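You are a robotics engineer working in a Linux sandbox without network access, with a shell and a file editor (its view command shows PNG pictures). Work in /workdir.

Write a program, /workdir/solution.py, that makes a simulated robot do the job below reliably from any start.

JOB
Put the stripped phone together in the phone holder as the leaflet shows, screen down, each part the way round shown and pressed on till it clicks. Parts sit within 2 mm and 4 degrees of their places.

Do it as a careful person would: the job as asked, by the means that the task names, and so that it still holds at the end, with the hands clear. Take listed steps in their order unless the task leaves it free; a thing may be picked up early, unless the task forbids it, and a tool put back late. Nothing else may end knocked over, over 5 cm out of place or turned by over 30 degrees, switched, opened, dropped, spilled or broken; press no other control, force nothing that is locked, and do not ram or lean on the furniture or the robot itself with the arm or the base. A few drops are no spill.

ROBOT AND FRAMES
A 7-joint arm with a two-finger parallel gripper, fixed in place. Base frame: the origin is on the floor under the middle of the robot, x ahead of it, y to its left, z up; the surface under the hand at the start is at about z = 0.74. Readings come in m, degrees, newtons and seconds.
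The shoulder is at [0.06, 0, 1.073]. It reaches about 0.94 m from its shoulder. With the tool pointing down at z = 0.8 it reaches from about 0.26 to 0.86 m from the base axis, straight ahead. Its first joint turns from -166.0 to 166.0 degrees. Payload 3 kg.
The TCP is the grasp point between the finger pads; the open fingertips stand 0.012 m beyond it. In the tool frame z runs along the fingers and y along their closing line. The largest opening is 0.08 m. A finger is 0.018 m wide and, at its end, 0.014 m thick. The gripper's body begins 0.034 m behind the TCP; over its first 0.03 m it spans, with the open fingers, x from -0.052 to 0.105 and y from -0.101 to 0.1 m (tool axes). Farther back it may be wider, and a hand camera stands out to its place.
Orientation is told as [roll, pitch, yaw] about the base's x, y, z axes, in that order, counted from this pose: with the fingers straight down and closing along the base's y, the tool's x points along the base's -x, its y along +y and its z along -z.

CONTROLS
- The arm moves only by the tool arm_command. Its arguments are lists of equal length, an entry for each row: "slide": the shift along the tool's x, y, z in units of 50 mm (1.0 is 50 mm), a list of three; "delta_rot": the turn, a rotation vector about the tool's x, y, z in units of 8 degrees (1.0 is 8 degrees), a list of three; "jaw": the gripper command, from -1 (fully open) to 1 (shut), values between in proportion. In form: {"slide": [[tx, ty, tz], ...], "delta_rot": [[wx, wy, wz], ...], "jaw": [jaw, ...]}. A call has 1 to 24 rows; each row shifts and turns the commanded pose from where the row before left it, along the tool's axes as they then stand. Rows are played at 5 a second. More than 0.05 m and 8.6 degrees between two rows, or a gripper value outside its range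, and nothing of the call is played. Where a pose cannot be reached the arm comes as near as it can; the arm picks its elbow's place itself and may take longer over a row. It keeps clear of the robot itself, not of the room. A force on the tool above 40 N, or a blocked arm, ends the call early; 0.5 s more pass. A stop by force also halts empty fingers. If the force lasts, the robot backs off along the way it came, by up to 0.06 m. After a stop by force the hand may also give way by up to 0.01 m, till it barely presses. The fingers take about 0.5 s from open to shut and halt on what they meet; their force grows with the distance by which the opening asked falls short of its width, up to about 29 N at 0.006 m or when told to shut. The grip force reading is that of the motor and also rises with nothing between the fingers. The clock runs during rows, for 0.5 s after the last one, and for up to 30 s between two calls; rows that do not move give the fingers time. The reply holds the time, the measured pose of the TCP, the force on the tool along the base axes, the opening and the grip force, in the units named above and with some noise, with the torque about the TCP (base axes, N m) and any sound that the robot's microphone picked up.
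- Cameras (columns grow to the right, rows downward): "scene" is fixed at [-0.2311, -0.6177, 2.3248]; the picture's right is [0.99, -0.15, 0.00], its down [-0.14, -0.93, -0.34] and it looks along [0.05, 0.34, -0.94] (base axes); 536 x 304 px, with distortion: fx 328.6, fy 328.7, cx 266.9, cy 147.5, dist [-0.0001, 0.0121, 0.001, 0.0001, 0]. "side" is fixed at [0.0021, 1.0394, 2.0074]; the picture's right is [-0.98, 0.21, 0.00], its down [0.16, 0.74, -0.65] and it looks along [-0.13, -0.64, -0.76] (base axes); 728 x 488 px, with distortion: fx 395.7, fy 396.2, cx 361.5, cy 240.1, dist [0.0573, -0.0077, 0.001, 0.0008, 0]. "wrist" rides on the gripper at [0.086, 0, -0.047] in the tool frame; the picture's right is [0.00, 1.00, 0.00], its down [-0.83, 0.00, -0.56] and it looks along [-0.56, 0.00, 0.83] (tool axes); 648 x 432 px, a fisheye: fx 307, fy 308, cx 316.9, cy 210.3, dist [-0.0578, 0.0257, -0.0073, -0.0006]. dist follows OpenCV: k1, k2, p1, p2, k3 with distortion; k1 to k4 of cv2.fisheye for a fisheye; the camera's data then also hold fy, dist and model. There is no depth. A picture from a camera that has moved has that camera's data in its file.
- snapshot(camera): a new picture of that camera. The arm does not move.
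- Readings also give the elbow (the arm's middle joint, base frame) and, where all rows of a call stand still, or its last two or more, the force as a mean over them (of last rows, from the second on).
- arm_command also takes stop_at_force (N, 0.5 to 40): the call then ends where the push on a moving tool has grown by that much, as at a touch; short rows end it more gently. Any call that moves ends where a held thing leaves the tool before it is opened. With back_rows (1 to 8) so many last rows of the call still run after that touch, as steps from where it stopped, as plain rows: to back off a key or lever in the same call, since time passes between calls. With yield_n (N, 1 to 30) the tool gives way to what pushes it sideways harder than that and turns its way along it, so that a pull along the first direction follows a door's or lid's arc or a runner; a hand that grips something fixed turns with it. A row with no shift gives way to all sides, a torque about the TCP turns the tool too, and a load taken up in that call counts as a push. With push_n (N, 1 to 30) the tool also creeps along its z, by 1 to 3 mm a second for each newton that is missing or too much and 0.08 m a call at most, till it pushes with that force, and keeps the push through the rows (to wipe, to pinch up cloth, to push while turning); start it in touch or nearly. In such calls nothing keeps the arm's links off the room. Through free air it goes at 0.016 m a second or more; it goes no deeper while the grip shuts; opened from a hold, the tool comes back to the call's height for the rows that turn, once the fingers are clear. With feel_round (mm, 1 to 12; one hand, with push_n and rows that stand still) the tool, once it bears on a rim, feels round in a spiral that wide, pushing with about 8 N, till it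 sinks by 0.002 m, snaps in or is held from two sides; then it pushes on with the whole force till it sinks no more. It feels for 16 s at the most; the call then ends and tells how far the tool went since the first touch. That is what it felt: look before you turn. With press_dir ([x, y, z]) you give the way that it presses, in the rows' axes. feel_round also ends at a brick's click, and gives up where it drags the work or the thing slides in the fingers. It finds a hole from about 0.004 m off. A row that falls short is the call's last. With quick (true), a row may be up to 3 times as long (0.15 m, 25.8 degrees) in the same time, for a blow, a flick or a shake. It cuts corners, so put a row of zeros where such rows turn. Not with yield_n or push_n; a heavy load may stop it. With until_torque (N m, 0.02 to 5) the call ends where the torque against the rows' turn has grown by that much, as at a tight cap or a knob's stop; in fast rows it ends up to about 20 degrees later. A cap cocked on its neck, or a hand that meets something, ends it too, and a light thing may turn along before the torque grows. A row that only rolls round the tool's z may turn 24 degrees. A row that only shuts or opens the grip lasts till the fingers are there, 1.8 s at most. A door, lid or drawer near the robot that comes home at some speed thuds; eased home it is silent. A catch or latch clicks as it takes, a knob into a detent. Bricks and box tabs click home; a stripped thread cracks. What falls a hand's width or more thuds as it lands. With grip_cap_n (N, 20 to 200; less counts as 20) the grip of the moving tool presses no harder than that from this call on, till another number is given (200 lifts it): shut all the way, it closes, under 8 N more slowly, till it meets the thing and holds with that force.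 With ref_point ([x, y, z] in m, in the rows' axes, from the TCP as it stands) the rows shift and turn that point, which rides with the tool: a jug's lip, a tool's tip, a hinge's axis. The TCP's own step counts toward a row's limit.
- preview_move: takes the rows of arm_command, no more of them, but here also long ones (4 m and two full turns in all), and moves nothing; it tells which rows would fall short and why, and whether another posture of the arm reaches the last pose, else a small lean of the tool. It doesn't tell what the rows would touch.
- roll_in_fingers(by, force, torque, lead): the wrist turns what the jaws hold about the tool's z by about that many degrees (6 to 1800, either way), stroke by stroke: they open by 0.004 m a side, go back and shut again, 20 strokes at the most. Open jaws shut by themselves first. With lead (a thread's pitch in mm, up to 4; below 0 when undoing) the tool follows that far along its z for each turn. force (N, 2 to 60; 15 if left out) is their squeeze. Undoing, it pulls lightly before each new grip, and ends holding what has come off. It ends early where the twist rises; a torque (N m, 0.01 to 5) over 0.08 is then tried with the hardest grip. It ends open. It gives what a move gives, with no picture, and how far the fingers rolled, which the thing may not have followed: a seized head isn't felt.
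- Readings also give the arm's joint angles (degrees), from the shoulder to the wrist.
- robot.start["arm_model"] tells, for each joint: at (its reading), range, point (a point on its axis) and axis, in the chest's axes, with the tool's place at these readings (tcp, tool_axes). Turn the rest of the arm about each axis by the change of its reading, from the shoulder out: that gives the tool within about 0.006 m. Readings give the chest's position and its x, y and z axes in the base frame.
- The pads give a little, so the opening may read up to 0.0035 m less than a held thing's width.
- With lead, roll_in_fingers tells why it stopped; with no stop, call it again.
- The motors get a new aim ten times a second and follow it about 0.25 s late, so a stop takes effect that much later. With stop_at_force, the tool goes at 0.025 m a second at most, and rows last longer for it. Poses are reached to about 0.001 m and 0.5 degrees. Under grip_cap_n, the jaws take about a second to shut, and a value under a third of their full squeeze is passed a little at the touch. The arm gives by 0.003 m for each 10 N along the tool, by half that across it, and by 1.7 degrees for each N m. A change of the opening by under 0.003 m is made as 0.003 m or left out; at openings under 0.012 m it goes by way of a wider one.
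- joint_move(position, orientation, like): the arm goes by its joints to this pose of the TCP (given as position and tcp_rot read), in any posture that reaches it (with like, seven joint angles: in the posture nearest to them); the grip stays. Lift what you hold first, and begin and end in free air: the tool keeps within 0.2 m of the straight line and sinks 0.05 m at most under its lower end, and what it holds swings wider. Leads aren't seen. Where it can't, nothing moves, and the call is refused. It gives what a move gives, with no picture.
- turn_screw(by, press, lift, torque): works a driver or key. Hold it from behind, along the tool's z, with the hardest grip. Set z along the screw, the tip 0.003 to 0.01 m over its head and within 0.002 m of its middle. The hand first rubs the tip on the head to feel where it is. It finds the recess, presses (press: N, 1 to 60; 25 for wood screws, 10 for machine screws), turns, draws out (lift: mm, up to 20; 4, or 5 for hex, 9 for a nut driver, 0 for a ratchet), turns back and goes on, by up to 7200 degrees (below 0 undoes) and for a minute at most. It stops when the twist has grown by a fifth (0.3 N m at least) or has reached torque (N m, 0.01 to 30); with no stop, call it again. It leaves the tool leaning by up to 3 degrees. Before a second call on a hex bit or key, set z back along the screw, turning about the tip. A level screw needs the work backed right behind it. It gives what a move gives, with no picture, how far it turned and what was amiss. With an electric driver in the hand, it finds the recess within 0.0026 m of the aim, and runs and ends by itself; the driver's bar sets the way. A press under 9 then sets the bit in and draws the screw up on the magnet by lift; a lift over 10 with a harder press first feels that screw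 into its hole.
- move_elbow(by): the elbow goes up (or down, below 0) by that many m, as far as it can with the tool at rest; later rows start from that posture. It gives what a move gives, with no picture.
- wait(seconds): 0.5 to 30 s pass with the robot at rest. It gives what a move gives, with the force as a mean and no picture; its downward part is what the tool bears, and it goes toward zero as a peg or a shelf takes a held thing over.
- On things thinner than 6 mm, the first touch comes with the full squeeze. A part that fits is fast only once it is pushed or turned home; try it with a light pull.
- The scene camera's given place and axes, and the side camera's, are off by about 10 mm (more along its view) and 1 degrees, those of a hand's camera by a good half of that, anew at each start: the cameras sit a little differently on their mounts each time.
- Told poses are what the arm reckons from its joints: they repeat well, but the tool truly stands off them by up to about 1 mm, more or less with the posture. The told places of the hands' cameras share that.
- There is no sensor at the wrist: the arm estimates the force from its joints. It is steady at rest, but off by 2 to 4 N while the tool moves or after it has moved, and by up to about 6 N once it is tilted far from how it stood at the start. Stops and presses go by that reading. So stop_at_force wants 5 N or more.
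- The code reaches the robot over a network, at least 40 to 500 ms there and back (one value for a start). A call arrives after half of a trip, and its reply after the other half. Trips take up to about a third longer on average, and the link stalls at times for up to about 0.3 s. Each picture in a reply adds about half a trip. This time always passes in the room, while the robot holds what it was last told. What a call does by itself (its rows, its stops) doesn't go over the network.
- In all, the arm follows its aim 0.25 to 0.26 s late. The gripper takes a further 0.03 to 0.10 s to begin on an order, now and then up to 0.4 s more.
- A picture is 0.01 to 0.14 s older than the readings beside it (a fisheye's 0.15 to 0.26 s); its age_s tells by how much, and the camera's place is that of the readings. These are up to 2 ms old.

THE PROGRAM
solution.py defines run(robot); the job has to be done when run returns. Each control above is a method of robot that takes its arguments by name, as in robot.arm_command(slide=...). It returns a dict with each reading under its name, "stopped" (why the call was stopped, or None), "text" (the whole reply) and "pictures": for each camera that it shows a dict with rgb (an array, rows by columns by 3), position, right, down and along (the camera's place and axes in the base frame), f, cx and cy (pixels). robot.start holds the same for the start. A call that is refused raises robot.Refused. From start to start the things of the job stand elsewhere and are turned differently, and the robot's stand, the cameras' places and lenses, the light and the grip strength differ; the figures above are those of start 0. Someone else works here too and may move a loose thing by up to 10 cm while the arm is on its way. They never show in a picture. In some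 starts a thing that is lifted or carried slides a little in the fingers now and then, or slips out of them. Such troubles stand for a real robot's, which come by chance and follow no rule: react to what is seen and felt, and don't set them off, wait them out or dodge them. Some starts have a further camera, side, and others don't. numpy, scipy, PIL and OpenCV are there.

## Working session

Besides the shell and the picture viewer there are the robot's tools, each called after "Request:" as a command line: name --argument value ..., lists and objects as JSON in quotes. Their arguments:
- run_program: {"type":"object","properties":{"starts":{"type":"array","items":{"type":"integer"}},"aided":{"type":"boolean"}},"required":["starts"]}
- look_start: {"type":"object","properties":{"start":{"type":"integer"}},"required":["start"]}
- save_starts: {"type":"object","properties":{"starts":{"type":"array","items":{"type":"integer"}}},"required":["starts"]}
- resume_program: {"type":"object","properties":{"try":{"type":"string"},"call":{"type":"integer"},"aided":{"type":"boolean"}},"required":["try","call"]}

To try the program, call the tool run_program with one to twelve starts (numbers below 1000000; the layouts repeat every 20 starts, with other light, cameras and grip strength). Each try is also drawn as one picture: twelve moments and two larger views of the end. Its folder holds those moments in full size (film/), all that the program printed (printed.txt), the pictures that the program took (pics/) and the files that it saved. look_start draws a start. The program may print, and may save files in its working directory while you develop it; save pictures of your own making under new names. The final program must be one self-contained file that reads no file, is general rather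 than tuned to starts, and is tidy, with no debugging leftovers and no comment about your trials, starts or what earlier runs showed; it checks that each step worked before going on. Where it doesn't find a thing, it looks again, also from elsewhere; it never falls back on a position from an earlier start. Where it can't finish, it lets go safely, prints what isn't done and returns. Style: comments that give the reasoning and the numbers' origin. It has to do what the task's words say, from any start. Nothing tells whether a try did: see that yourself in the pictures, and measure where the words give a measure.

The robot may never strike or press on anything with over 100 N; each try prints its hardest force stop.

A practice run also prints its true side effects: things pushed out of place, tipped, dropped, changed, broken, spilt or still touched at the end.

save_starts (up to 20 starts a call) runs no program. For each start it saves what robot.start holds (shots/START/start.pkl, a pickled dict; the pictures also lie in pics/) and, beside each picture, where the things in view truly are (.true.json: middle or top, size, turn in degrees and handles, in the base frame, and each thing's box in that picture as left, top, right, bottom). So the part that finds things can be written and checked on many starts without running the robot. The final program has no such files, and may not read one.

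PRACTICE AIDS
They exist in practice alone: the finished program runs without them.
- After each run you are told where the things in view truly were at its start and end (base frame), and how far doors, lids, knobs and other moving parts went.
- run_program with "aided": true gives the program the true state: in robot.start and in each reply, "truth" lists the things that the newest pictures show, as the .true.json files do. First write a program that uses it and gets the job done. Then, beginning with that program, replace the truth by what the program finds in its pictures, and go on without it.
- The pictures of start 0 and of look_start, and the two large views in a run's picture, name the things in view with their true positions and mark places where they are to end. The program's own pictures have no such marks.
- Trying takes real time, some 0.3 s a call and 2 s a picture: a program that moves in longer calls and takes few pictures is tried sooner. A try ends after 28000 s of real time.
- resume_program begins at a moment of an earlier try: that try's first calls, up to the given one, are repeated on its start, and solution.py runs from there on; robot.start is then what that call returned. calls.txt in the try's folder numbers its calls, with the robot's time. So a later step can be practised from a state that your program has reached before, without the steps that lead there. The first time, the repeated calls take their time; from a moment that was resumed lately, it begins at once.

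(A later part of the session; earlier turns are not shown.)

```bash
cd /workdir && ls && wc -l src/*.py && cat src/e_job.py
```

```text
__pycache__
dev
pics
runs
shots
solution.py
src
start0
v
   73 src/a_head.py
  133 src/b_models.py
  367 src/c_vision.py
  176 src/d_arm.py
  564 src/e_job.py
 1313 total

# --------------------------------------------------------------------------------------
# Choosing a grip
# --------------------------------------------------------------------------------------

# tool: where the fingers close; held: the part in tool axes; turn: the hand's yaw against the part;
# width: the part's between the pads; opening: theirs on the way in; plain: it can go in like this.
Grip = namedtuple('Grip', 'tool held turn width opening plain')


def ways_to_grip(part):
    """All ways as (cost, turn, pitch, roll, shift, slide, room), the plainest first.

    A cost of 1 or more means that the part has to be set down and taken anew. A pitch leans the
    wrist toward the robot, for reach; for a wide part a little roll and shift do that, too, and a
    large roll stands the hand up over one that leans steeply. A slide along the part, or less room
    beside it, gets the fingers past what lies next to a fallen one.
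    """
    leans = [(pitch and 1 + pitch / 50, pitch, 0, 0) for pitch in range(0, 31, 5)]
    if not is_small(part):
        leans += [(0.1 + (roll + shift) / 20, 0, s * roll, -s * shift)
                  for roll, shift in ((1.5, 0), (3, 0), (4, 0), (4, 3), (4, 6), (18, 0)) for s in SIGNS]
    ways = []
    for off in range(0, 360, 90 if part.period else 45):
        turn_cost = off / 1e4 if off % (part.period or 45) == 0 else 0.1 if off == 180 else 1
        for lean_cost, *lean in leans:
            ways += [(turn_cost + lean_cost + 2 * abs(slide) + (8 - room) / 15, part.turn + off, *lean, slide, room)
                     for slide in (0, -0.5, 0.5, -1, 1) for room in (8, 3.5)]
    return sorted(ways)


def underside(width, opening):
    """Points under the hand, in tool axes: the fingertips on their way from an opening to a width,
    and the corners of the gripper's body and of the camera."""
    ys = np.linspace(width / 2 + 1.5, opening / 2 + 14, 12)     # close enough not to miss the frame's thin rim
    tips = [(x, s * y, TIP) for x in np.linspace(-9, 9, 9) for y in ys for s in SIGNS]
    corners = [(-52, 0), (-52, 100), (40, 100), (105, 0), (105, 40)]
    return np.array(tips + [(x, s * y, -34) for x, y in corners for s in SIGNS])


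# --------------------------------------------------------------------------------------
# The job
# --------------------------------------------------------------------------------------

TABLE = 740.0                                           # roughly, as the task tells
MOUNT_DOUBT = np.array([6, 6, 10, 0.7, 0.7, 0.7])       # how far off its told place the camera may sit
VIEW_DOUBT = np.array([0.25, 0.25, 0.25, 0.2, 0.2, 0.1])        # what the arm's own errors do to one view
ATTEMPTS = 15                                           # for each part; laying it aside counts as one

# Views of the holder: the point looked at, the hand's turn, the distance, the angle and the pitch.
CALIBRATION = [(0, 0, 90, 190, 25, 0), (0, 0, 45, 150, 28, 0), (0, 0, 90, 130, 30, 25), (-85, 0, 90, 160, 30, 0),
               (85, 0, 90, 160, 30, 0), (0, 0, 135, 160, 22, -20), (-40, 0, 180, 170, 35, 25), (0, 30, 180, 150, 30, 0),
               (0, -90, 180, 150, 30, 0), (0, 0, 240, 150, 28, 0), (0, 0, 240, 130, 28, 25)]


class GiveUp(Exception):
    """There is no way to go on."""


def touched(gain):
    return gain > 4         # N; at rest the force reading wanders by about 2


class Job:
    def __init__(self, robot):
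        self.arm = Arm(robot)
        self.holder = self.floor = None     # its pose, and the height of the frame's floor as felt
        self.frame_in_holder = pose(z=PAD_TOP)
        self.rests, self.done = {}, []
        # About the part whose turn it is:
        self.last_seen = None               # where it was last
        self.held = None                    # its pose in tool axes while it is held
        self.failed = []                    # the grips that have failed on it
        self.slides = 0                     # how often it has slid in the fingers
        self.presses = 0                    # how often it has been pressed since it was last picked up

    # ---- the scene ----

    @property
    def clear(self):
        """The height of the TCP at which the fingers pass 10 mm over the finished phone."""
        return self.holder[2, 3] + 39 + TIP

    def seat(self, part):
        return self.holder @ self.frame_in_holder @ pose(*part.seat) @ pose(z=FLOOR)

    def slot(self, part):
        return self.rests[part.rest] @ pose(*part.slot, PEDESTAL)

    def in_slot(self, part, where):
        return part.rest in self.rests and norm(self.slot(part)[:3, 3] - where[:3, 3]) < 7

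    def over_seat(self, part, where):
        off = gap(self.seat(part), where)
        return norm(off[:2]) < 2 and norm(off[3:5]) < 8 and (not part.period or abs(wrap(off[5], part.period)) < 5)

    def scenery(self):
        return [(HOLDER, self.holder)] + [(p.shapes, self.seat(p)) for p in self.done]

    def obstacles(self, part, where):
        """What the hand may meet round a part. The mat, the rests' plates and the frame's floor are
        put 1.5 mm too low, since the fingers are to feel their way down to these. Its rim is put a
        little high: a finger that bears on it tips the loose frame, and the other then catches it."""
        tray = [FRAME[0]._replace(top=FLOOR - 1.5), FRAME[1]._replace(top=RIM + 0.3)]
        things = [(tray if shapes is FRAME else shapes, place) for shapes, place in self.scenery()]
        things.append(([mark(0, 0, 2000, 2000, 0, -1.5, MAT)], self.holder))
        things += [([mark(0, 0, rest.w, rest.h, 0, REST_TOP - 1.5, CREAM)], place) for rest, place in self.rests.items()]
        for k, other in enumerate(PARTS):
            if other.rest in self.rests and not (other is part and self.in_slot(part, where)):
                # A pedestal is three quarters as large as its part.
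                scale, top = (1, top_of(other)) if k > len(self.done) else (0.75, 0)
                body = other.shapes[0]
                things.append(([mark(0, 0, scale * body.w, scale * body.h, 0, top, CREAM)], self.slot(other)))
        return things

    def look_at(self, point, distance, angle, yaw, pitch=0.0, roll=0.0):
        """Takes a picture from that viewpoint, or from the nearest that the arm reaches."""
        arm = self.arm
        tool = viewpoint(point, distance, angle, yaw, pitch, roll)
        if not arm.turns_to(tool):
            tool = viewpoint(point, distance, angle, arm.bearing(tool))
        while arm.spare_reach(tool) < 8:
            tool = pose(*5 * unit(arm.shoulder - tool[:3, 3])) @ tool
        arm.travel(tool, TABLE + 60 if self.holder is None else self.clear)
        return arm.look()

    def find_holder(self):
        arm = self.arm

        def views():
            yield arm.view_of(arm.robot.start)
            for bearing in (0, 45, 90, -45, -90):
                yield self.look_at(apply(pose(yaw=bearing), (550, 0, TABLE)), 400, 20, bearing)

        for view in views():
            for _, where in search(view, HOLDER, MAT, pose(400, 0, TABLE), 600, 90):
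                closer = self.look_at(where[:3, 3], 350, 25, arm.bearing(where))
                found = locate_holder(closer, where, 60, 15, (15, 15, 15, 3, 3, 8))
                if found:
                    # The holder is the same both ways round; the leaflet shows it as seen from the robot.
                    holder = levelled(found.pose)
                    self.holder = holder if holder[:2, 1] @ holder[:2, 3] > 0 else holder @ pose(yaw=180)
                    return
        raise GiveUp('the phone holder is not to be found')

    def calibrate(self):
        """Finds the camera's true seat on the hand, and the holder's pose, from views of the holder.

        A wrong seat makes the holder seem to move as the hand turns, leans or goes along it. That
        leaves the heights in doubt by 1 or 2 mm, which a touch on one of its pads settles.
        """
        arm, rough, told, sights = self.arm, self.holder, self.arm.mount, []

        def solve(height, doubt):
            def disagreement(x):
                holder, mount = rough @ pose(*x[:4]), told @ nudge(x[4:])
                return np.concatenate([gap(holder, tool @ mount @ seen) / VIEW_DOUBT for tool, seen in sights]
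                                      + [x[4:] / MOUNT_DOUBT, [(holder[2, 3] - height) / doubt]])

            best = least_squares(disagreement, np.zeros(10), loss='soft_l1').x
            self.holder, arm.mount = rough @ pose(*best[:4]), told @ nudge(best[4:])
            if len(sights) > 7: log('  solved', ps(self.holder), 'mount', best[4:], len(sights), np.abs(disagreement(best)[:-7].reshape(-1, 6) * VIEW_DOUBT).max(0))  #dbg

        for k, (x, y, turn, distance, angle, pitch) in enumerate(2 * CALIBRATION):
            if k >= len(CALIBRATION) and len(sights) >= 8:      # the second round makes up for lost views
                break
            point, yaw = apply(self.holder, (x, y, PAD_TOP)), yaw_of(rough) + turn + 15 * (k // len(CALIBRATION))
            if not arm.reaches(viewpoint(point, distance, angle, yaw, pitch)):
                continue
            view = self.look_at(point, distance, angle, yaw, pitch)
            found = locate_holder(view, self.holder, 25, 8, (10, 10, 15, 3, 3, 5))
            log('  view', k, found and (gap(self.holder, found.pose), '%.2f' % found.support))  #dbg
            if found:
                sights.append((view.tool, inv(view.camera) @ found.pose))
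                solve(TABLE, 30)
        if len(sights) < 5:
            raise GiveUp('the camera does not see the phone holder well enough')

        over_pad = stance(apply(self.holder, (-PAD_X, 0, PAD_TOP + TIP + 5)), yaw_of(self.holder) + 180)
        arm.jaw = 1
        arm.travel(over_pad, self.clear)
        arm.trace = ''  #dbg
        if arm.descend(over_pad[2, 3] - 12, 1.3, lambda gain: gain > 7) <= 7:
            raise GiveUp('the phone holder is not felt where it is seen')
        seen = self.holder[2, 3]  #dbg
        solve(arm.here[2, 3] - TIP - PAD_TOP, 0.05)
        self.floor = self.holder[2, 3] + PAD_TOP + FLOOR
        log('holder', ps(self.holder), 'felt - seen %.1f' % (self.holder[2, 3] - seen), arm.trace)  #dbg

    # ---- finding a part ----

    def hints(self, part):
        """Rough poses at which the part may be, the likeliest first; looks round for more as needed."""
        side, lookouts = part.rest.side, []
        if self.last_seen is not None:
            yield self.last_seen
            lookouts.append((*apply(inv(self.holder), self.last_seen[:3, 3])[:2], 200, 90))
        if part.rest in self.rests:
            yield self.slot(part)
        # Over its rest, the middle and the other rest; then closer and from another side.
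        lookouts += [(235 * k * side, -15, 270, 180) for k in (1, 0, -1)]
        lookouts += [(110 * k * side, y, 180, 90) for k in (1, 2, 0, 3, -1, -2, -3) for y in (-110, 20)]
        for x, y, distance, turn in lookouts:
            about = self.holder @ pose(x, y, PEDESTAL)
            view = self.look_at(about[:3, 3], distance, 22, yaw_of(about) + turn)
            areas = [(CREAM, about, 0.65 * distance), (MAT, about, 0.65 * distance)]
            if not is_small(part):
                areas.append((None, about, 0.65 * distance))
            if np.hypot(x, y) < 150:
                areas.append((SLATE if is_small(part) else None, self.holder @ pose(z=PAD_TOP + FLOOR), 70))
            hits = [hit for area in areas for hit in search(view, part.shapes, *area, part.period / 2, 4)]
            log('  overview', round(x), round(y), ' '.join('%.2f(%.0f %.0f)' % (s, *apply(inv(self.holder), w[:3, 3])[:2]) for s, w in hits))  #dbg
            yield from (where for likeness, where in sorted(hits, key=lambda hit: -hit[0]) if likeness > 0.35)

    def inspect(self, part, hint):
        """Looks closely at a place; returns the part's pose if it lies there."""
        arm, hint, steep = self.arm, levelled(hint), None
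        others = self.scenery() if norm(hint[:2, 3] - self.holder[:2, 3]) < 140 + length_of(part) else []
        # Two views only give a true distance if the hand is turned the same way in both, as for the
        # grip. So the first is taken again if it shows the part turned otherwise.
        for last in (False, False, True):
            grip = self.plan_grip(part, hint, [])
            if grip is None:
                return None
            if last or steep and norm(gap(steep.tool, grip.tool)[3:]) < 15:
                break
            arm.jaw = 1 - max(grip.opening, 20) / 40
            steep = self.look_at(hint[:3, 3], 120 if is_small(part) else 170, 18, *angles_of(grip.tool))
            found = recognise([steep], part, hint, others)[0]
            log('  inspect', ps(inv(self.holder) @ hint), ps(inv(self.holder) @ found.pose), '%.2f' % found.support)  #dbg
            if found.support < 0.4:
                return None
            # One view gives no good height, so the hint only moves onto the part's line of sight.
            hint = levelled(raised(found.pose, hint[2, 3] - found.pose[2, 3], steep.camera[:3, 3] - found.pose[:3, 3]))
        arm.jaw = 1 - grip.opening / 40
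        arm.travel(raised(grip.tool, max(24, self.clear - grip.tool[2, 3])), 0)
        views = [steep, arm.look()]
        found, merit = recognise(views, part, hint, others)
        log('  recognised', (ps(inv(self.holder) @ found.pose), '%.2f' % found.support), '%.2f' % merit)  #dbg
        if found.support < 0.5:             # which is more than it gets the wrong way round or upside down
            return None
        obstacles = self.obstacles(part, found.pose)
        if is_small(part) and not self.in_slot(part, found.pose):
            # A small part is much like the other three, a chip or a screw. So away from its own place it
            # has to fit well, very well on top of other things, and better than those three; and it can
            # neither lie inside something nor float higher than a pedestal would hold it.
            height, depth = found.pose[2, 3] - self.holder[2, 3], sunk(found.pose[None, :3, 3], obstacles)[0]
            rivals = [p for p in PARTS if is_small(p) and p is not part]
            if (found.support < 0.6 or height + depth > REST_TOP and merit < 1.35
                    or depth > 2.5 or depth < -6 and height > PEDESTAL + 5
                    or any(recognise(views, rival, hint, others)[1] > merit for rival in rivals)):
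                log('  doubted')  #dbg
                return None
        grip = self.plan_grip(part, found.pose, obstacles)
        if grip is None:
            raise GiveUp('the %s lies out of reach' % part.name)
        # What errors the camera has left cancel if the last look is taken from right over the grip.
< truncated lines 274-310 >
...d's thin edge,
            # and squeeze it out. So there it is taken by the shields on it, up to 7 mm narrower.
            shields = body.top < 2 and turn % 180 == 0 and not self.in_slot(part, where)
            tip = 1.1 if shields else part.tip
            upright = where @ pose(yaw=turn) @ stance((slide * max(9, 0.35 * along), 0, tip), 0)
            tool = upright @ pose(pitch=pitch) @ pose(roll=-roll) @ pose(0, shift, -TIP)
            # A rolled hand puts one finger low, where it could catch the loose frame; so only at need.
            needless = roll and tilt_of(where) < 10 and self.arm.reaches(upright @ pose(z=-TIP))
            if needless or width > 72 or not self.arm.reaches(tool):
                continue
            lack = max(0, sunk(apply(tool, underside(width - 7 * shields, opening)), obstacles).max() + 0.4)
            tool = raised(tool, lack, where[:3, 2])
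            shallow = lack > 0.8 if shields else tip + lack > top_of(part) - 1.2       # under 1.2 mm of it is held
            cost += lack + 5 * shallow + 2 * sum(norm(gap(tool, old)) < 4 for old in self.failed)
            if cost < best:
                # The pads will centre and square the part. If it looks the same at this turn, so be it.
                turn = part.turn if (turn - part.turn) % (part.period or 45) == 0 else turn
                x, _, z = apply(inv(tool), where[:3, 3])
                held = pose(x, 0, z) @ inv(stance((0, 0, 0), turn, pitch))
                best, grip = cost, Grip(tool, held, turn, width, opening, plain)
        return grip

    def pick(self, part, where):
        """Grips the part and lifts it a little; returns its fit in the fingers."""
        arm, self.presses = self.arm, 0
        grip, up = self.plan_grip(part, where, self.obstacles(part, where)), where[:3, 2]
        if grip is None:
            raise Trouble('it is out of reach')
        log('  grip', grip.turn, ps(inv(where) @ grip.tool @ pose(z=TIP) @ DOWN), 'opening %.1f' % grip.opening, grip.plain, 'spare %.0f' % arm.spare_reach(grip.tool))  #dbg
        self.failed.append(grip.tool)
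        arm.jaw = 1 - grip.opening / 40
        # In its slot the fingers have free way to its top; elsewhere they feel their way from afar.
        start = raised(grip.tool, top_of(part) - part.tip + 2 if self.in_slot(part, where) else 20, up)
        if norm(gap(arm.aim, start)[3:]) > 10:
            arm.travel(raised(start, 10, up), self.clear)
        arm.settle(start)
        arm.trace = ''  #dbg
        gain = arm.descend(grip.tool[2, 3], 2.5, touched, up)
        if gain > 2.5:      # eases off, lest the closing fingers jam on the ground; the arm gives 0.3 mm for each N
            arm.play([raised(arm.aim, 0.3 * (gain - 1), up)] * 2)
        log('  descent', arm.trace, gap(grip.tool, arm.here)[:3])  #dbg
        if apply(inv(where) @ arm.here, (0, 0, TIP))[2] > top_of(part) - 0.7:
            raise Trouble('the fingers do not get down beside it')

        # Jaws told to shut all the way can wedge a small part out from under them. 2.7 mm under its
        # width gives a firm grip; a board caught by its shields is up to 6 mm narrower.
        for k in range(1 if is_small(part) else 3):
            arm.set_jaws(grip.width - 2.7 - 3.2 * k, rows=6, grip_cap_n=20)
            if arm.grips:
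                break
        log('  gripped %.1f of %.1f, %.0f N, load %.0f' % (arm.opening, grip.width, arm.reply['grip_force'], arm.load))  #dbg
        if not arm.grips or arm.opening > grip.width + 1:
            raise Trouble('it is not between the fingers')
        x, _, z = apply(inv(arm.here), where[:3, 3])
        self.held = pose(x - grip.held[0, 3], 0, z - grip.held[2, 3]) @ grip.held
        arm.label, arm.extra = 'gripped', self.state(part)  #dbg
        seen = track(arm.look(), part, pose(z=-0.7) @ self.held, False)
        log('  in hand', (seen.pose - self.held)[:3, 3], gap(self.held, seen.pose)[3:], '%.2f' % seen.support)  #dbg
        if not self.done and seen.support > 0.5:
            # The frame is centred between the pads, so it shows the camera's last sideways error.
            back = pose(y=-np.clip(seen.pose[1, 3], -1, 1))
            arm.mount, seen = back @ arm.mount, seen._replace(pose=back @ seen.pose)
        arm.go(raised(arm.aim, 9, up), step=3, still=0)
        self.failed.pop()
        # A small part is placed by where it was seen to lie, so it has to have stayed there.
        if not grip.plain or is_small(part) and abs(seen.pose[2, 3] - self.held[2, 3] + 0.4) > 1.3:
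            raise Trouble('it has to be taken anew')
        return seen
  #dbg
    def state(self, part):  #dbg
        return dict(held=self.held, part=part.name, frame=self.frame_in_holder, holder=self.holder, floor=self.floor, rests={r.side: p for r, p in self.rests.items()}, last_seen=self.last_seen)  #dbg

    def lower(self, place, above):
        """Lowers the held part from above a place till it or the fingers touch."""
        arm, target = self.arm, place @ inv(self.held)
        arm.settle(raised(target, above))
        arm.trace = ''  #dbg
        arm.descend(target[2, 3] - 6, 1.2, touched)
        log('  down', gap(target, arm.here), arm.trace)  #dbg

    def release(self, place):
        self.held, self.last_seen = None, place
        self.arm.set_jaws(self.arm.opening + 5)

    def lay_aside(self, part):
        """Lays the held part on the mat in front of the holder, where it can be taken anew."""
        arm, body = self.arm, part.shapes[0]
        points = np.vstack([underside(arm.opening, arm.opening + 8), apply(self.held, rims([body._replace(low=0)], 2)[0])])
        places = [self.holder @ pose(x, y, 0, yaw) for y in (-105, -125) for x in (0, -30, 30) for yaw in (0, 180, 90, 270)]
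        things = [thing for thing in self.obstacles(part, places[0]) if thing[0][0].colour != MAT]

        def hindrance(place):
            tool = place @ inv(self.held)
            return not arm.reaches(tool), max(0, sunk(apply(tool, points), things).max())

        place = min(places, key=hindrance)
        log('  lay aside', ps(inv(self.holder) @ place))  #dbg
        arm.travel(raised(place @ inv(self.held), 20), self.clear)
        self.lower(place, 12)
        self.release(place)

    def let_go(self, part):
        """After trouble: gets the hand empty and clear."""
        arm = self.arm
        arm.play([arm.aim] * 2)
        if self.held is not None and arm.grips and not arm.clicked:
            self.lay_aside(part)
        else:
            if self.held is not None:       # it has slipped out, and may lie right below
                below = arm.here @ self.held
                drop = -sunk(below[None, :3, 3], self.scenery())[0]
                self.held, self.last_seen = None, raised(below, -min(drop, below[2, 3] - self.holder[2, 3] - PEDESTAL))
            if arm.grips:
                arm.set_jaws(arm.opening + 5)
        arm.go(raised(arm.aim, 20, -arm.aim[:3, 2]), step=5)

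    def watch(self, part, before):
        """Looks at the part in the fingers; raises Trouble if it can't go in as it is held."""
        view = self.arm.look()
        seen = track(view, part, before.pose, True)
        log('  watch', (seen.pose - before.pose)[:3, 3], gap(before.pose, seen.pose)[3:], '%.2f' % seen.support, 'opening %.1f' % self.arm.opening)  #dbg
        if not self.arm.grips:
            raise Trouble('it is no longer held')
        # One that has only sunk is still over its seat. After a slide along the pads one view doesn't
        # place it well enough; but should that happen again and again, the fit has to do.
        if (abs(seen.pose[0, 3] - before.pose[0, 3]) > 1 or seen.support < 0.3) and self.slides < 3:
            self.slides += 1
            raise Trouble('it has slid in the fingers')
        return view, seen

    def place(self, part, seen):
        """Carries the part to its seat and lets it go there; seen is its fit when it was gripped."""
        arm = self.arm
        if not arm.reaches(self.seat(part) @ inv(self.held)):
            raise Trouble('it has to be taken anew')
        arm.travel(raised(self.seat(part) @ inv(self.held), 20), self.clear)
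        arm.label, arm.extra = 'hover', self.state(part)  #dbg
        view, seen = self.watch(part, seen)
        lean = np.zeros(6)
        if not is_small(part) and seen.support > 0.45:
            # A lean of up to 3 degrees is within the fit's doubt, and the seat takes it out.
            lean[3:5] = np.clip(gap(self.held, seen.pose)[3:5], -3, 3)
            self.held = seen.pose
        else:
            self.held = pose(z=max(0, seen.pose[2, 3] - self.held[2, 3])) @ self.held

        # The arm's errors depend on its posture, so the holder is measured again from here.
        others = self.scenery()[1:] + [(part.shapes, view.tool @ self.held)]
        holder = fit(HOLDER, self.holder, [view], (1, 1, 0.5, 0, 0, 0.5), others, reach=5)
        log('  holder at hover', gap(self.holder, holder.pose), '%.2f' % holder.support)  #dbg
        if holder.support > 0.5:
            self.holder = holder.pose
        self.lower(self.seat(part) @ nudge(lean), 6)
        arm.label, arm.extra = 'bottom', self.state(part)  #dbg
        self.watch(part, seen)
        self.release(self.seat(part))

    def square(self, part):
        """A small part may have dropped askew, since the fingertips stop on the frame's rim. It is
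        taken again by its top, which squares it, and nudged down."""
        arm, seat, width = self.arm, self.seat(part), part.shapes[0].w
        tool = stance([*seat[:2, 3], self.floor + part.seat[2] + 3.4 + TIP], yaw_of(seat) + part.turn)
        if norm(gap(arm.aim, tool)) > 6:
            arm.jaw = 1 - (width + 10) / 40     # wide enough for it however it is turned
            arm.travel(raised(tool, 6), tool[2, 3] + 12)
            arm.descend(tool[2, 3], 1.5, touched)
        else:
            arm.settle(tool)
        arm.set_jaws(width - 2.7, rows=6)
        arm.trace = ''  #dbg
        arm.descend(tool[2, 3] - 5, 1, lambda gain: gain > 7 or arm.clicked)
        log('  square', arm.opening, gap(tool, arm.here)[:3], arm.trace)  #dbg
        arm.set_jaws(width + 4)

    def press(self, part):
        """Presses the part with the fingertips; returns how far it stays proud of its home.

        On its clips a part stands 1 to 2 mm proud, and the stiffest clips need 26 N. One that stands
        higher lies on something else and isn't forced. After the click 7 N seat it fully.
        """
        arm, seat, home = self.arm, self.seat(part), self.floor + part.pressed + TIP

        def enough(gain):
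            on_clips = -1 < arm.here[2, 3] - home < 2.2
            return gain > (7 if arm.clicked or not self.done else 30 if on_clips else 14)

        arm.go(raised(arm.here, max(5, home + 7 - arm.here[2, 3])), step=4, still=0)
        arm.set_jaws(part.spread)
        arm.settle(stance([*seat[:2, 3], home + 3.5], yaw_of(seat) + part.turn), 0.7)
        arm.trace = ''  #dbg
        arm.descend(home - 18, 1.3, enough)
        proud = arm.here[2, 3] - home
        log('  press', ' '.join('%.1f:%s' % (float(s.split(':')[0]) - 18, s.split(':')[1]) for s in arm.trace.split()))  #dbg
        arm.go(raised(arm.here, 20), step=5, still=0)
        return proud

    def check(self, part):
        """Looks whether the part lies in its seat; returns its pose in the holder."""
        seat, self.arm.jaw = self.seat(part), 0
        self.arm.label = 'check'  #dbg
        view = self.look_at(seat[:3, 3], 130, 18, yaw_of(seat) + part.turn)
        turn = 4 if part.period else 0
        rough = sweep([view], part.shapes, seat, np.diag((6, 6, 0, 0, 0, turn)), self.scenery())
        found = fit(part.shapes, rough, [view], (1, 1, 0.3, 0.1, 0.1, turn), self.scenery())
        others = self.scenery()[1:] + [(part.shapes, found.pose)]
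        holder = fit(HOLDER, self.holder, [view], (1, 1, 0.5, 0, 0, 0.5), others).pose
        off = gap(holder @ inv(self.holder) @ seat, found.pose)
        log('  check', off[[0, 1, 5]], '%.2f' % found.support)  #dbg
        if found.support < 0.5 or norm(off[:2]) > 1.3 or abs(off[5]) > 3:
            raise Trouble('it is not in its seat')
        return inv(holder) @ found.pose

    def put_in(self, part):
        """One attempt at a part; raises Trouble unless it ends up home."""
        arm = self.arm
        # A part that has slipped out right over its seat needs no more than the press. A small dark
        # one hardly shows there, so the fingers feel for it instead, up to three times.
        at_seat = self.last_seen is not None and self.over_seat(part, self.last_seen)
        if not (is_small(part) and at_seat and self.presses < 3):
            where = self.find(part)
            if self.presses or not self.over_seat(part, where):
                self.place(part, self.pick(part, where))
        self.last_seen, self.presses = self.seat(part), self.presses + 1
        if is_small(part) and (part.period or self.presses > 1) and not arm.clicked:
            self.square(part)
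        proud = self.press(part)
        log('  RESULT', part.name, 'proud %.1f' % proud, arm.clicked)  #dbg
        if arm.clicked:
            return
        # The frame has no clips; on the holder's blocks it would stand over 1 mm proud.
        if not -1.5 < proud < (0.6 if self.done else 0.9):
            raise Trouble('it has not gone home')
        found = self.check(part)
        if not self.done:
            self.frame_in_holder, self.floor = pose(*found[:2, 3], PAD_TOP, yaw_of(found)), self.floor + proud

    def mount_part(self, part):
        arm = self.arm
        log('====', part.name, arm.robot.n)  #dbg
        self.last_seen, self.failed, self.slides, self.presses, arm.clicks = None, [], 0, 0, 0
        for attempt in range(ATTEMPTS):
            try:
                if attempt:
                    self.let_go(part)
                if not arm.clicked:
                    self.put_in(part)
                self.done.append(part)
                return
            except (Trouble, arm.robot.Refused) as trouble:
                arm.aim = arm.here
                print('%s: %s' % (part.name, trouble))
                log('  TROUBLE', trouble, arm.robot.n)  #dbg
        raise GiveUp('the %s could not be put in' % part.name)


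def run(robot):
    job = Job(robot)
    try:
        job.find_holder()
        job.calibrate()
        for part in PARTS:
            job.mount_part(part)
        print('The phone is put together.')
    except (GiveUp, Trouble, robot.Refused) as reason:
        print('Stopped, since %s. Not put in: %s.' % (reason, ', '.join(p.name for p in PARTS[len(job.done):])))
        if job.floor is not None:
            with suppress(Trouble, robot.Refused):
                job.let_go(PARTS[len(job.done)])
    if job.floor is not None:
        with suppress(Trouble, robot.Refused):
            job.arm.go(raised(job.arm.aim, max(0, job.clear + 100 - job.arm.aim[2, 3])))
```

```bash
cd /workdir && sed -n 268,315p src/e_job.py && cat src/d_arm.py
```

```text
        passed = []
        for hint in self.hints(part):
            if all(norm(hint[:2, 3] - other) > 5 for other in passed[-20:]):
                where = self.inspect(part, hint)
                if where is not None:
                    break
                passed.append(hint[:2, 3])
        else:
            raise GiveUp('the %s is not to be found' % part.name)
        # A part that still lies level on its pedestal tells where its rest is, and so the others.
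        if (self.last_seen is None and part.period == 360 and tilt_of(where) < 4
                and abs(where[2, 3] - self.holder[2, 3] - PEDESTAL) < 2.5):
            self.rests[part.rest] = levelled(where) @ inv(pose(*part.slot, where[2, 3] - self.holder[2, 3]))
        self.last_seen = where
        return where

    # ---- handling it ----

    def plan_grip(self, part, where, obstacles):
        """The best grip within reach, or None. Each mm that obstacles keep the fingertips too high costs 1."""
        body, best, grip = part.shapes[0], np.inf, None
        for cost, turn, pitch, roll, shift, slide, room in ways_to_grip(part):
            if cost >= best:
                break
            width, along = (body.h, body.w) if turn % 180 == 0 else (body.w, body.h)
            opening, plain = min(80, width + room + 2 * abs(shift)), cost < 1 and tilt_of(where) < 4
            # Off its pedestal only the rounded ends of the fingers would meet a board's thin edge,
            # and squeeze it out. So there it is taken by the shields on it, up to 7 mm narrower.
            shields = body.top < 2 and turn % 180 == 0 and not self.in_slot(part, where)
            tip = 1.1 if shields else part.tip
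            upright = where @ pose(yaw=turn) @ stance((slide * max(9, 0.35 * along), 0, tip), 0)
            tool = upright @ pose(pitch=pitch) @ pose(roll=-roll) @ pose(0, shift, -TIP)
            # A rolled hand puts one finger low, where it could catch the loose frame; so only at need.
            needless = roll and tilt_of(where) < 10 and self.arm.reaches(upright @ pose(z=-TIP))
            if needless or width > 72 or not self.arm.reaches(tool):
                continue
            lack = max(0, sunk(apply(tool, underside(width - 7 * shields, opening)), obstacles).max() + 0.4)
            tool = raised(tool, lack, where[:3, 2])
            shallow = lack > 0.8 if shields else tip + lack > top_of(part) - 1.2       # under 1.2 mm of it is held
            cost += lack + 5 * shallow + 2 * sum(norm(gap(tool, old)) < 4 for old in self.failed)
            if cost < best:
                # The pads will centre and square the part. If it looks the same at this turn, so be it.
                turn = part.turn if (turn - part.turn) % (part.period or 45) == 0 else turn
                x, _, z = apply(inv(tool), where[:3, 3])
                held = pose(x, 0, z) @ inv(stance((0, 0, 0), turn, pitch))
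                best, grip = cost, Grip(tool, held, turn, width, opening, plain)
        return grip


# --------------------------------------------------------------------------------------
# The arm
# --------------------------------------------------------------------------------------

class Trouble(Exception):
    """A step didn't work out; whoever catches this looks again and tries anew."""


def stance(point, yaw, pitch=0.0, roll=0.0):
    """A pose of the tool. At yaw 0 the camera is on the -x side; pitch swings the wrist to +x."""
    return pose(*point, yaw, pitch, roll) @ DOWN


def angles_of(tool):
    """Yaw, pitch and roll of a pose of the tool."""
    return Rotation.from_matrix((tool @ DOWN)[:3, :3]).as_euler('xyz', degrees=True)[::-1]


class Arm:
    def __init__(self, robot):
        self.robot, self.reply = robot, robot.start
        self.aim = self.here                # the commanded pose, from which the next row counts
        self.jaw = 1 - np.clip(self.opening, 0, 80) / 40
        self.clicks = 0

        # The wrist camera's pose in tool axes: as told for now, and exact after Job.calibrate.
        picture, camera = robot.start['pictures']['wrist'], np.eye(4)
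        camera[:3, :3] = Rotation.from_matrix(np.column_stack([picture[k] for k in ('right', 'down', 'along')])).as_matrix()
        camera[:3, 3] = 1000 * np.asarray(picture['position'])
        self.mount = inv(self.here) @ camera

        model = robot.start['arm_model']
        points, along = 1000 * np.array(model['point']), np.array(model['tool_axes'])[:, 2]
        hand = 1000 * np.array(model['tcp']) - points[5]
        self.shoulder = 1000 * np.array(robot.start['chest position']) + points[1]
        self.stretch = norm(points[3] - points[1]) + norm(points[5] - points[3])
        self.hand_length, self.hand_offset = hand @ along, norm(np.cross(hand, along))
        self.roll_range = model['range'][6]

    @property
    def here(self):
        return stance(1000 * np.array(self.reply['position']), *self.reply['tcp_rot'][::-1])

    @property
    def opening(self):
        return 1000 * self.reply['grip_width']

    @property
    def load(self):
        return self.reply['force'][2]

    @property
    def grips(self):
        return self.reply['grip_force'] > 8     # a part gives 16 N or more, empty jaws about none

    @property
    def clicked(self):
        return self.clicks > 0

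    def bearing(self, tool):
        return np.degrees(np.arctan2(*(tool[:2, 3] - self.shoulder[:2])[::-1]))

    def last_joint(self, tool):
        """With the tool pointing down, the last joint stands near the arm's bearing less the yaw."""
        middle = np.mean(self.roll_range)
        return middle + wrap(self.bearing(tool) - angles_of(tool)[0] - middle)

    def spare_reach(self, tool):
        """By how much the arm could stretch further at this pose."""
        flange = tool[:3, 3] - self.hand_length * tool[:3, 2] - self.shoulder
        along = flange @ tool[:3, 2]
        return self.stretch - np.hypot(along, norm(flange - along * tool[:3, 2]) - self.hand_offset)

    def turns_to(self, tool):
        low, high = self.roll_range
        return low + 12 < self.last_joint(tool) < high - 12     # the margin is for last_joint's roughness

    def reaches(self, tool):
        return self.spare_reach(tool) > 8 and self.turns_to(tool)       # keeps off the stretched elbow

    def listen(self, reply):
        """Counts the clips that are heard to snap home, less those that pop out again."""
        heard = ' '.join(line for line in reply['text'].splitlines() if line.startswith('heard'))
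        self.clicks += heard.count('snap') - heard.count('pop')
        return reply

    def play(self, poses, **options):
        """Sends the tool through the poses, a row each. A stop raises Trouble."""
        for first in range(0, len(poses), 24):
            rows = []
            for target in poses[first:first + 24]:
                rows.append(gap(self.aim, target))
                self.aim = target
            rows = np.array(rows)
            self.reply = self.listen(self.robot.arm_command(slide=(rows[:, :3] / 50).tolist(), jaw=[self.jaw] * len(rows),
                                                            delta_rot=(rows[:, 3:] / 8).tolist(), **options))
            if self.reply['stopped']:
                self.aim = self.here
                raise Trouble('the arm stopped: %s' % self.reply['stopped'])

    def go(self, target, step=None, still=2):
        """Goes straight to a pose in free air, turning the way that the last joint allows.

        step is the length of a row. A part is carried slowly, so that it isn't flung if it slips.
        """
        step = step or (12 if self.grips else 35)
        start, end = angles_of(self.aim), angles_of(target)
        start[0] += 360 * np.round((self.bearing(self.aim) - self.reply['joint angles'][6] - start[0]) / 360)
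        end[0] = self.bearing(target) - self.last_joint(target)
        origin, way = self.aim[:3, 3], target[:3, 3] - self.aim[:3, 3]
        count = int(max(norm(way) / step, norm(end - start) / 7.5)) + 1
        self.play([stance(origin + k * way, *(start + k * (end - start))) for k in np.arange(1, count + 1) / count]
                  + [target] * still)
        if still:
            self.retally(0.7)

    def retally(self, share):
        """Rows count from the commanded pose, which no reply tells, so self.aim drifts on long ways.
        At rest in free air the reading shows it again, but for a scatter of 0.3 mm."""
        self.aim = self.aim @ nudge(share * gap(self.aim, self.here))

    def travel(self, target, height):
        """Goes to a pose by way of at least that height, and 1 mm more for each degree that the
        hand leans, by which its low side dips."""
        height = max(height + max(tilt_of(self.aim @ DOWN), tilt_of(target @ DOWN)), target[2, 3])
        if self.aim[2, 3] < height - 1:
            self.go(raised(self.aim, height - self.aim[2, 3]), still=0)
        if height > target[2, 3] + 1:
            self.go(raised(target, height - target[2, 3]), still=0)
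        self.go(target)

    def settle(self, target, within=0.3):
        """Goes to a pose, and comes anew from above while the scatter leaves the tool beside it."""
        self.go(target)
        for _ in range(8):
            if norm(self.here[:2, 3] - target[:2, 3]) < within:
                break
            self.play([raised(target, 3)] * 2 + [target] * 2)
            self.retally(0.4)

    def descend(self, height, step, until, up=(0, 0, 1)):
        """Goes down along up to that height, or till until(the load gained) holds; returns that gain.

        The force reading is only good at rest, hence the steps. Rows of 0.5 mm are slow enough
        to meet something rigid, and the arm's give then adds no more than 3 N for each mm.
        """
        idle, gain = self.load, 0.0
        while not until(gain) and self.aim[2, 3] > height + 0.01:
            by = min(step, self.aim[2, 3] - height)
            rows = int(np.ceil(by / 0.5))
            self.play([raised(self.aim, -by * min(k / rows, 1), up) for k in range(1, rows + 3)])
            gain = self.load - idle
            self.trace += '%.1f:%.0f%s ' % (self.here[2, 3] - height, gain, '*' if 'snap' in self.reply['text'] else '')  #dbg
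        return gain

    trace = ''  #dbg
    def set_jaws(self, opening, rows=4, **options):
        self.jaw = 1 - np.clip(opening, 0, 80) / 40
        self.play([self.aim] * rows, **options)

    def view_of(self, reply):
        return View(reply['pictures']['wrist'], self.here, self.opening, self.mount)

    def look(self):
        return self.view_of(self.listen(self.robot.snapshot(camera='wrist')))


def viewpoint(point, distance, angle, yaw, pitch=0.0, roll=0.0):
    """The pose of the tool from which the camera sees a point at that distance, and at that angle
    to the fingers' direction. The picture spans -5 to 73 degrees; the fingers stand at 55."""
    tool = stance((0, 0, 0), yaw, pitch, roll)
    lens = np.array([86.0, 0.0, -47.0])     # in tool axes, as the task tells
    sight = lens + distance * np.array([-np.sin(np.radians(angle)), 0, np.cos(np.radians(angle))])
    return pose(*(point - apply(tool, sight))) @ tool
```

```bash
cd /workdir && cat src/a_head.py src/b_models.py
```

```text
"""Puts the stripped phone together in its holder.

Only the wrist camera is used: close up a pixel of it covers 0.5 mm, one of the fixed cameras 4 mm or
more. Its seat on the hand is first calibrated on the holder. Then, in the leaflet's order, each part
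is found by fitting a model of it to the pictures, gripped, looked at in the fingers, lowered into its
seat by touch, and pressed with the fingertips till its clips are heard to snap.
After any trouble the hand is emptied and the part is looked for anew.
"""
from collections import namedtuple
from contextlib import suppress

import cv2
import numpy as np
from scipy.ndimage import gaussian_filter1d
from scipy.optimize import least_squares
from scipy.spatial.transform import Rotation

# --------------------------------------------------------------------------------------
# Poses: 4 x 4 matrices. Lengths are in mm and angles in degrees throughout.
# --------------------------------------------------------------------------------------

inv = np.linalg.inv
norm = np.linalg.norm


def pose(x=0.0, y=0.0, z=0.0, yaw=0.0, pitch=0.0, roll=0.0):
    m = np.eye(4)
    m[:3, :3] = Rotation.from_euler('xyz', [roll, pitch, yaw], degrees=True).as_matrix()
    m[:3, 3] = x, y, z
    return m


def nudge(six):
    """The pose of a shift and a rotation vector."""
    m = np.eye(4)
    m[:3, :3] = Rotation.from_rotvec(six[3:], degrees=True).as_matrix()
    m[:3, 3] = six[:3]
    return m


def gap(a, b):
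    """The shift and the rotation vector that lead from pose a to pose b, in a's axes."""
    m = inv(a) @ b
    return np.r_[m[:3, 3], Rotation.from_matrix(m[:3, :3]).as_rotvec(degrees=True)]


def apply(m, points):
    return np.asarray(points, float) @ m[:3, :3].T + m[:3, 3]


def unit(vectors):
    return vectors / np.maximum(norm(vectors, axis=-1, keepdims=True), 1e-9)


def wrap(angle, period=360.0):
    return (angle + period / 2) % period - period / 2


def yaw_of(m):
    return np.degrees(np.arctan2(m[1, 0], m[0, 0]))


def tilt_of(m):
    return np.degrees(np.arccos(np.clip(m[2, 2], -1, 1)))


def levelled(m):
    return pose(*m[:3, 3], yaw_of(m))


def raised(m, by, up=(0, 0, 1)):
    return pose(*np.multiply(up, by / up[2])) @ m


# --------------------------------------------------------------------------------------
# The things. Each is a list of upright prisms and flat marks with rounded corners, measured
# in calibrated close-ups. A thing's origin is the middle of its foot; its x runs from the
# phone's camera end to its bottom end, as the leaflet shows the part lying in the frame.
# Colours only say which way the picture changes across an edge, so they can be rough.
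# --------------------------------------------------------------------------------------

Shape = namedtuple('Shape', 'x y w h radii low top colour side wall')

BLACK, DARK, SLATE = (35, 35, 35), (65, 65, 67), (95, 95, 98)
GREY, SILVER, CREAM, WHITE = (150, 150, 148), (185, 182, 178), (220, 214, 198), (238, 232, 230)
GREEN, BLUE, NAVY, MAT = (55, 110, 75), (60, 120, 185), (60, 100, 145), (95, 145, 200)
ORANGE, GOLD = (195, 115, 60), (225, 195, 115)
OPEN = (np.nan,) * 3        # nothing known: a hole, or what lies beyond the models
HAND = (-1, -1, -1)         # the gripper, whose edges are never measured


def solid(x, y, w, h, radius, low, top, colour, side=None, wall=np.inf):
    """radius is that of all corners, or a pair: those at the -x end and at the +x end."""
    return Shape(x, y, w, h, np.broadcast_to(radius, 2), low, top, colour, side or colour, wall)


def mark(x, y, w, h, radius, z, colour):
    return solid(x, y, w, h, radius, z, z, colour)


def disc(x, y, diameter, z, colour):
    return mark(x, y, diameter, diameter, diameter / 2, z, colour)


SIGNS = (-1, 1)
PAD_X, PAD_TOP = 44.1, 16.8     # the holder's two pads, on which the frame lies
FLOOR, RIM = 3.7, 5.4           # the frame's floor and the top of its rim, above its foot

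HOLDER = ([solid(0, 0, 168.5, 94.3, 5, 0, 8.7, SILVER, NAVY)]
          + [solid(PAD_X * s, 0, 18, 40, 2, 8.7, PAD_TOP, BLACK) for s in SIGNS]
          + [solid(66.6 * s, 0, 9, 34, 0, 8.7, 19.5, BLUE) for s in SIGNS]
          + [solid(PAD_X * s, 32.8 * t, 16.1, 8, 0, 8.7, 19.5, BLUE) for s in SIGNS for t in SIGNS])

FRAME = [solid(0, 0, 123.2, 56.8, 8.3, 0, FLOOR, SLATE, DARK), solid(0, 0, 123.2, 56.8, 8.3, FLOOR, RIM, DARK, wall=1),
         mark(15.5, 0, 55, 51.2, 0, FLOOR, (75, 73, 72)),
         mark(16, 0, 28, 24, 0, FLOOR, WHITE), mark(-29.6, 0, 27.8, 49.8, 0, FLOOR, GREEN),
         mark(52.7, 0, 11.7, 42, 0, FLOOR, NAVY), mark(-52.8, 17, 11.8, 7.8, 0, FLOOR, ORANGE),
         disc(-52.7, -17, 10.2, FLOOR, SILVER)]

HEADPHONE = ([solid(0, 0, 12.5, 8.9, 0.5, 0, 4.5, ORANGE), mark(-4.8, 0, 2.4, 6, 0, 4.5, DARK)]
             + [mark(x, 2.5 * s, 1.7, 2.1, 0, 4.5, GOLD) for x in (-0.85, 1.7, 4.2) for s in SIGNS])

EARPIECE = [solid(0, 0, 8.1, 13.05, 1, 0, 4.2, DARK, BLACK)]

MOTOR = [solid(0, 0, 11, 11, 5.5, 0, 4.4, SILVER), disc(0, 0, 5, 4.4, DARK)]

MAIN_BOARD = ([solid(0, 0, 29.8, 53, 1, 0, 1.25, GREEN), mark(-6.05, 0, 13, 13, 1, 1.25, (45, 70, 55)),
               mark(-6.05, 0, 8.5, 8.5, 0, 1.25, GOLD), solid(-5.8, 16.5, 15.9, 17.2, 0, 1.25, 3.55, CREAM, SLATE),
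               solid(8.4, 16.5, 10.3, 17.1, 0, 1.25, 3.55, GREY, SLATE), mark(8.4, 16.5, 6.75, 10.8, 0, 3.55, DARK),
               solid(0, -19, 27.3, 12.2, 0, 1.25, 3.55, CREAM, SLATE)]
              + [mark(13.1, y, 3.3, 1.9, 0, 1.25, GOLD) for y in (-3, 0, 3)])

CAMERA = [solid(0, 0, 11.1, 11.1, 0.5, 0, 4.5, BLACK, GREY), solid(0, 0, 8, 8, 4, 4.5, 6, BLACK),
          disc(0, 0, 4.1, 6, (40, 45, 85))]

CHARGER = ([solid(0, 0, 13, 43.5, 2, 0, 1.2, NAVY), solid(3.35, 0, 6.6, 8.4, 0, 1.2, 4.25, CREAM, GREY),
            solid(-3.3, 13.45, 5.3, 11.6, 0, 1.2, 3.5, CREAM, SLATE),
            solid(-3.7, -13.6, 5, 10.6, 0, 1.2, 3.2, DARK, BLACK)]
           + [mark(2.9, y, 3.1, 1.6, 0, 1.2, GOLD) for y in (15, 17.4, 19.8)])

COVER = [solid(0, 0, 45.8, 56.2, (7.4, 0), 2.6, 4.1, SLATE), mark(1.7, 0, 12, 12, 1, 4.1, OPEN),
         mark(-10.8, -19, 13.9, 5.9, 0, 4.1, GOLD), mark(-2, 14.6, 29, 1.1, 0, 4.1, GOLD),
         mark(-6, 22.4, 21, 1.1, 0, 4.1, GOLD), mark(-16.2, 18.5, 1.1, 7.8, 0, 4.1, GOLD)]

SPEAKER = [solid(0, 0, 14.85, 53.5, (0, 6.3), 4.4, 5.9, DARK),
           mark(-0.33, 5.5, 8.8, 17, 1, 5.9, CREAM), mark(-0.33, 5.5, 6.7, 14.8, 0, 5.9, DARK)]

BATTERY = [solid(0, 0, 57, 53.4, 0.5, 0, 5.3, DARK), mark(-25.5, 0, 6, 53.4, 0, 5.3, GOLD),
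           mark(18.56, 17.43, 8.8, 8.9, 2, 5.3, WHITE)]

SHELL = ([solid(0, 0, 126.3, 59.9, 9.8, 0, 8.05, WHITE),
          disc(-36.1, 0, 14.8, 8.05, DARK), disc(-36.1, 0, 10.8, 8.05, OPEN)]
         + [disc(x, 2.2 * k - 1.55, 1.1, 8.05, DARK) for x in (52.1, 54.3, 56.5) for k in range(7)])

TIP = 12.0                  # the fingertips stand this far beyond the TCP
DOWN = np.diag([-1.0, 1.0, -1.0, 1.0])      # the tool's axes at zero roll, pitch and yaw


def hand_shapes(opening):
    """What of the gripper can hide things, in tool axes: fingers, links and body, a little large."""
    half = opening / 2
    return ([solid(0, s * (half + 7.6), 19.5, 15.6, 0, -16, TIP, HAND) for s in SIGNS]
            + [solid(0, s * (half + 24), 30, 44, 0, -36, -10, HAND) for s in SIGNS]
            + [solid(0, 0, 76, 210, 0, -44, -33, HAND)])


# The two rests, and where on the mat (in the holder's axes) each is looked for first.
Rest = namedtuple('Rest', 'w h side')
SMALL_REST, LARGE_REST = Rest(170, 250, -1), Rest(160, 270, 1)
REST_TOP, PEDESTAL = 3.0, 10.8      # heights above the mat of their plates and of the parts on them

# The parts in the leaflet's order.
#   rest, slot  the rest that offers it, and its place there: only a hint where to look first
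#   seat        where its foot belongs: x and y in the frame, and z above the frame's floor
#   turn        the hand's yaw against the part: 180 grips it across the phone, 90 along it,
#               whichever leaves the fingers room beside the parts that are already in
#   tip         the fingertips' height above its foot: low, but clear of the frame's rim if possible
#   period      the turn after which it looks the same again (0: it is round)
#   spread      the opening of the fingers that press it, wide so that a large part goes down level
#   pressed     the height above the floor at which those fingers rest on it once it is home
Part = namedtuple('Part', 'name shapes rest slot seat turn tip period spread pressed')
PARTS = [Part('frame', FRAME, LARGE_REST, (0, -92), (0, 0, -FLOOR), 180, -2.0, 360, 0, 0.0),
         Part('headphone module', HEADPHONE, SMALL_REST, (21, -92), (-53.5, 17, 0), 90, -0.2, 360, 0, 4.5),
         Part('earpiece', EARPIECE, SMALL_REST, (-21, -92), (-53, 0, 0), 90, -0.2, 180, 0, 4.2),
         Part('coin motor', MOTOR, SMALL_REST, (-63, -92), (-53, -17, 0), 90, -0.2, 0, 0, 4.4),
         Part('main board', MAIN_BOARD, SMALL_REST, (-44, -10), (-30, 0, 0), 180, -1.0, 360, 24, 3.5),
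         Part('camera', CAMERA, SMALL_REST, (63, -92), (-36, 0, 1.2), 180, 0.3, 90, 0, 6.7),
         Part('charging board', CHARGER, SMALL_REST, (40, -10), (53, 0, 0), 180, -1.0, 360, 0, 4.2),
         Part('inner cover', COVER, SMALL_REST, (-40, 82), (-37.7, 0, 1.7), 180, 0.3, 360, 24, 5.8),
         Part('loudspeaker', SPEAKER, SMALL_REST, (40, 82), (53.3, 0, 0), 180, 1.5, 360, 0, 5.9),
         Part('battery', BATTERY, LARGE_REST, (0, 0), (16, 0, 0), 180, 1.0, 360, 0, 5.3),
         Part('back shell', SHELL, LARGE_REST, (0, 92), (0, 0, -1), 180, 1.0, 360, 24, 7.1)]


def top_of(part):
    return max(s.top for s in part.shapes)


def length_of(part):
    return max(part.shapes[0].w, part.shapes[0].h)


def is_small(part):
    """Small enough to vanish between the 18 mm wide fingers."""
    return length_of(part) < 18
```

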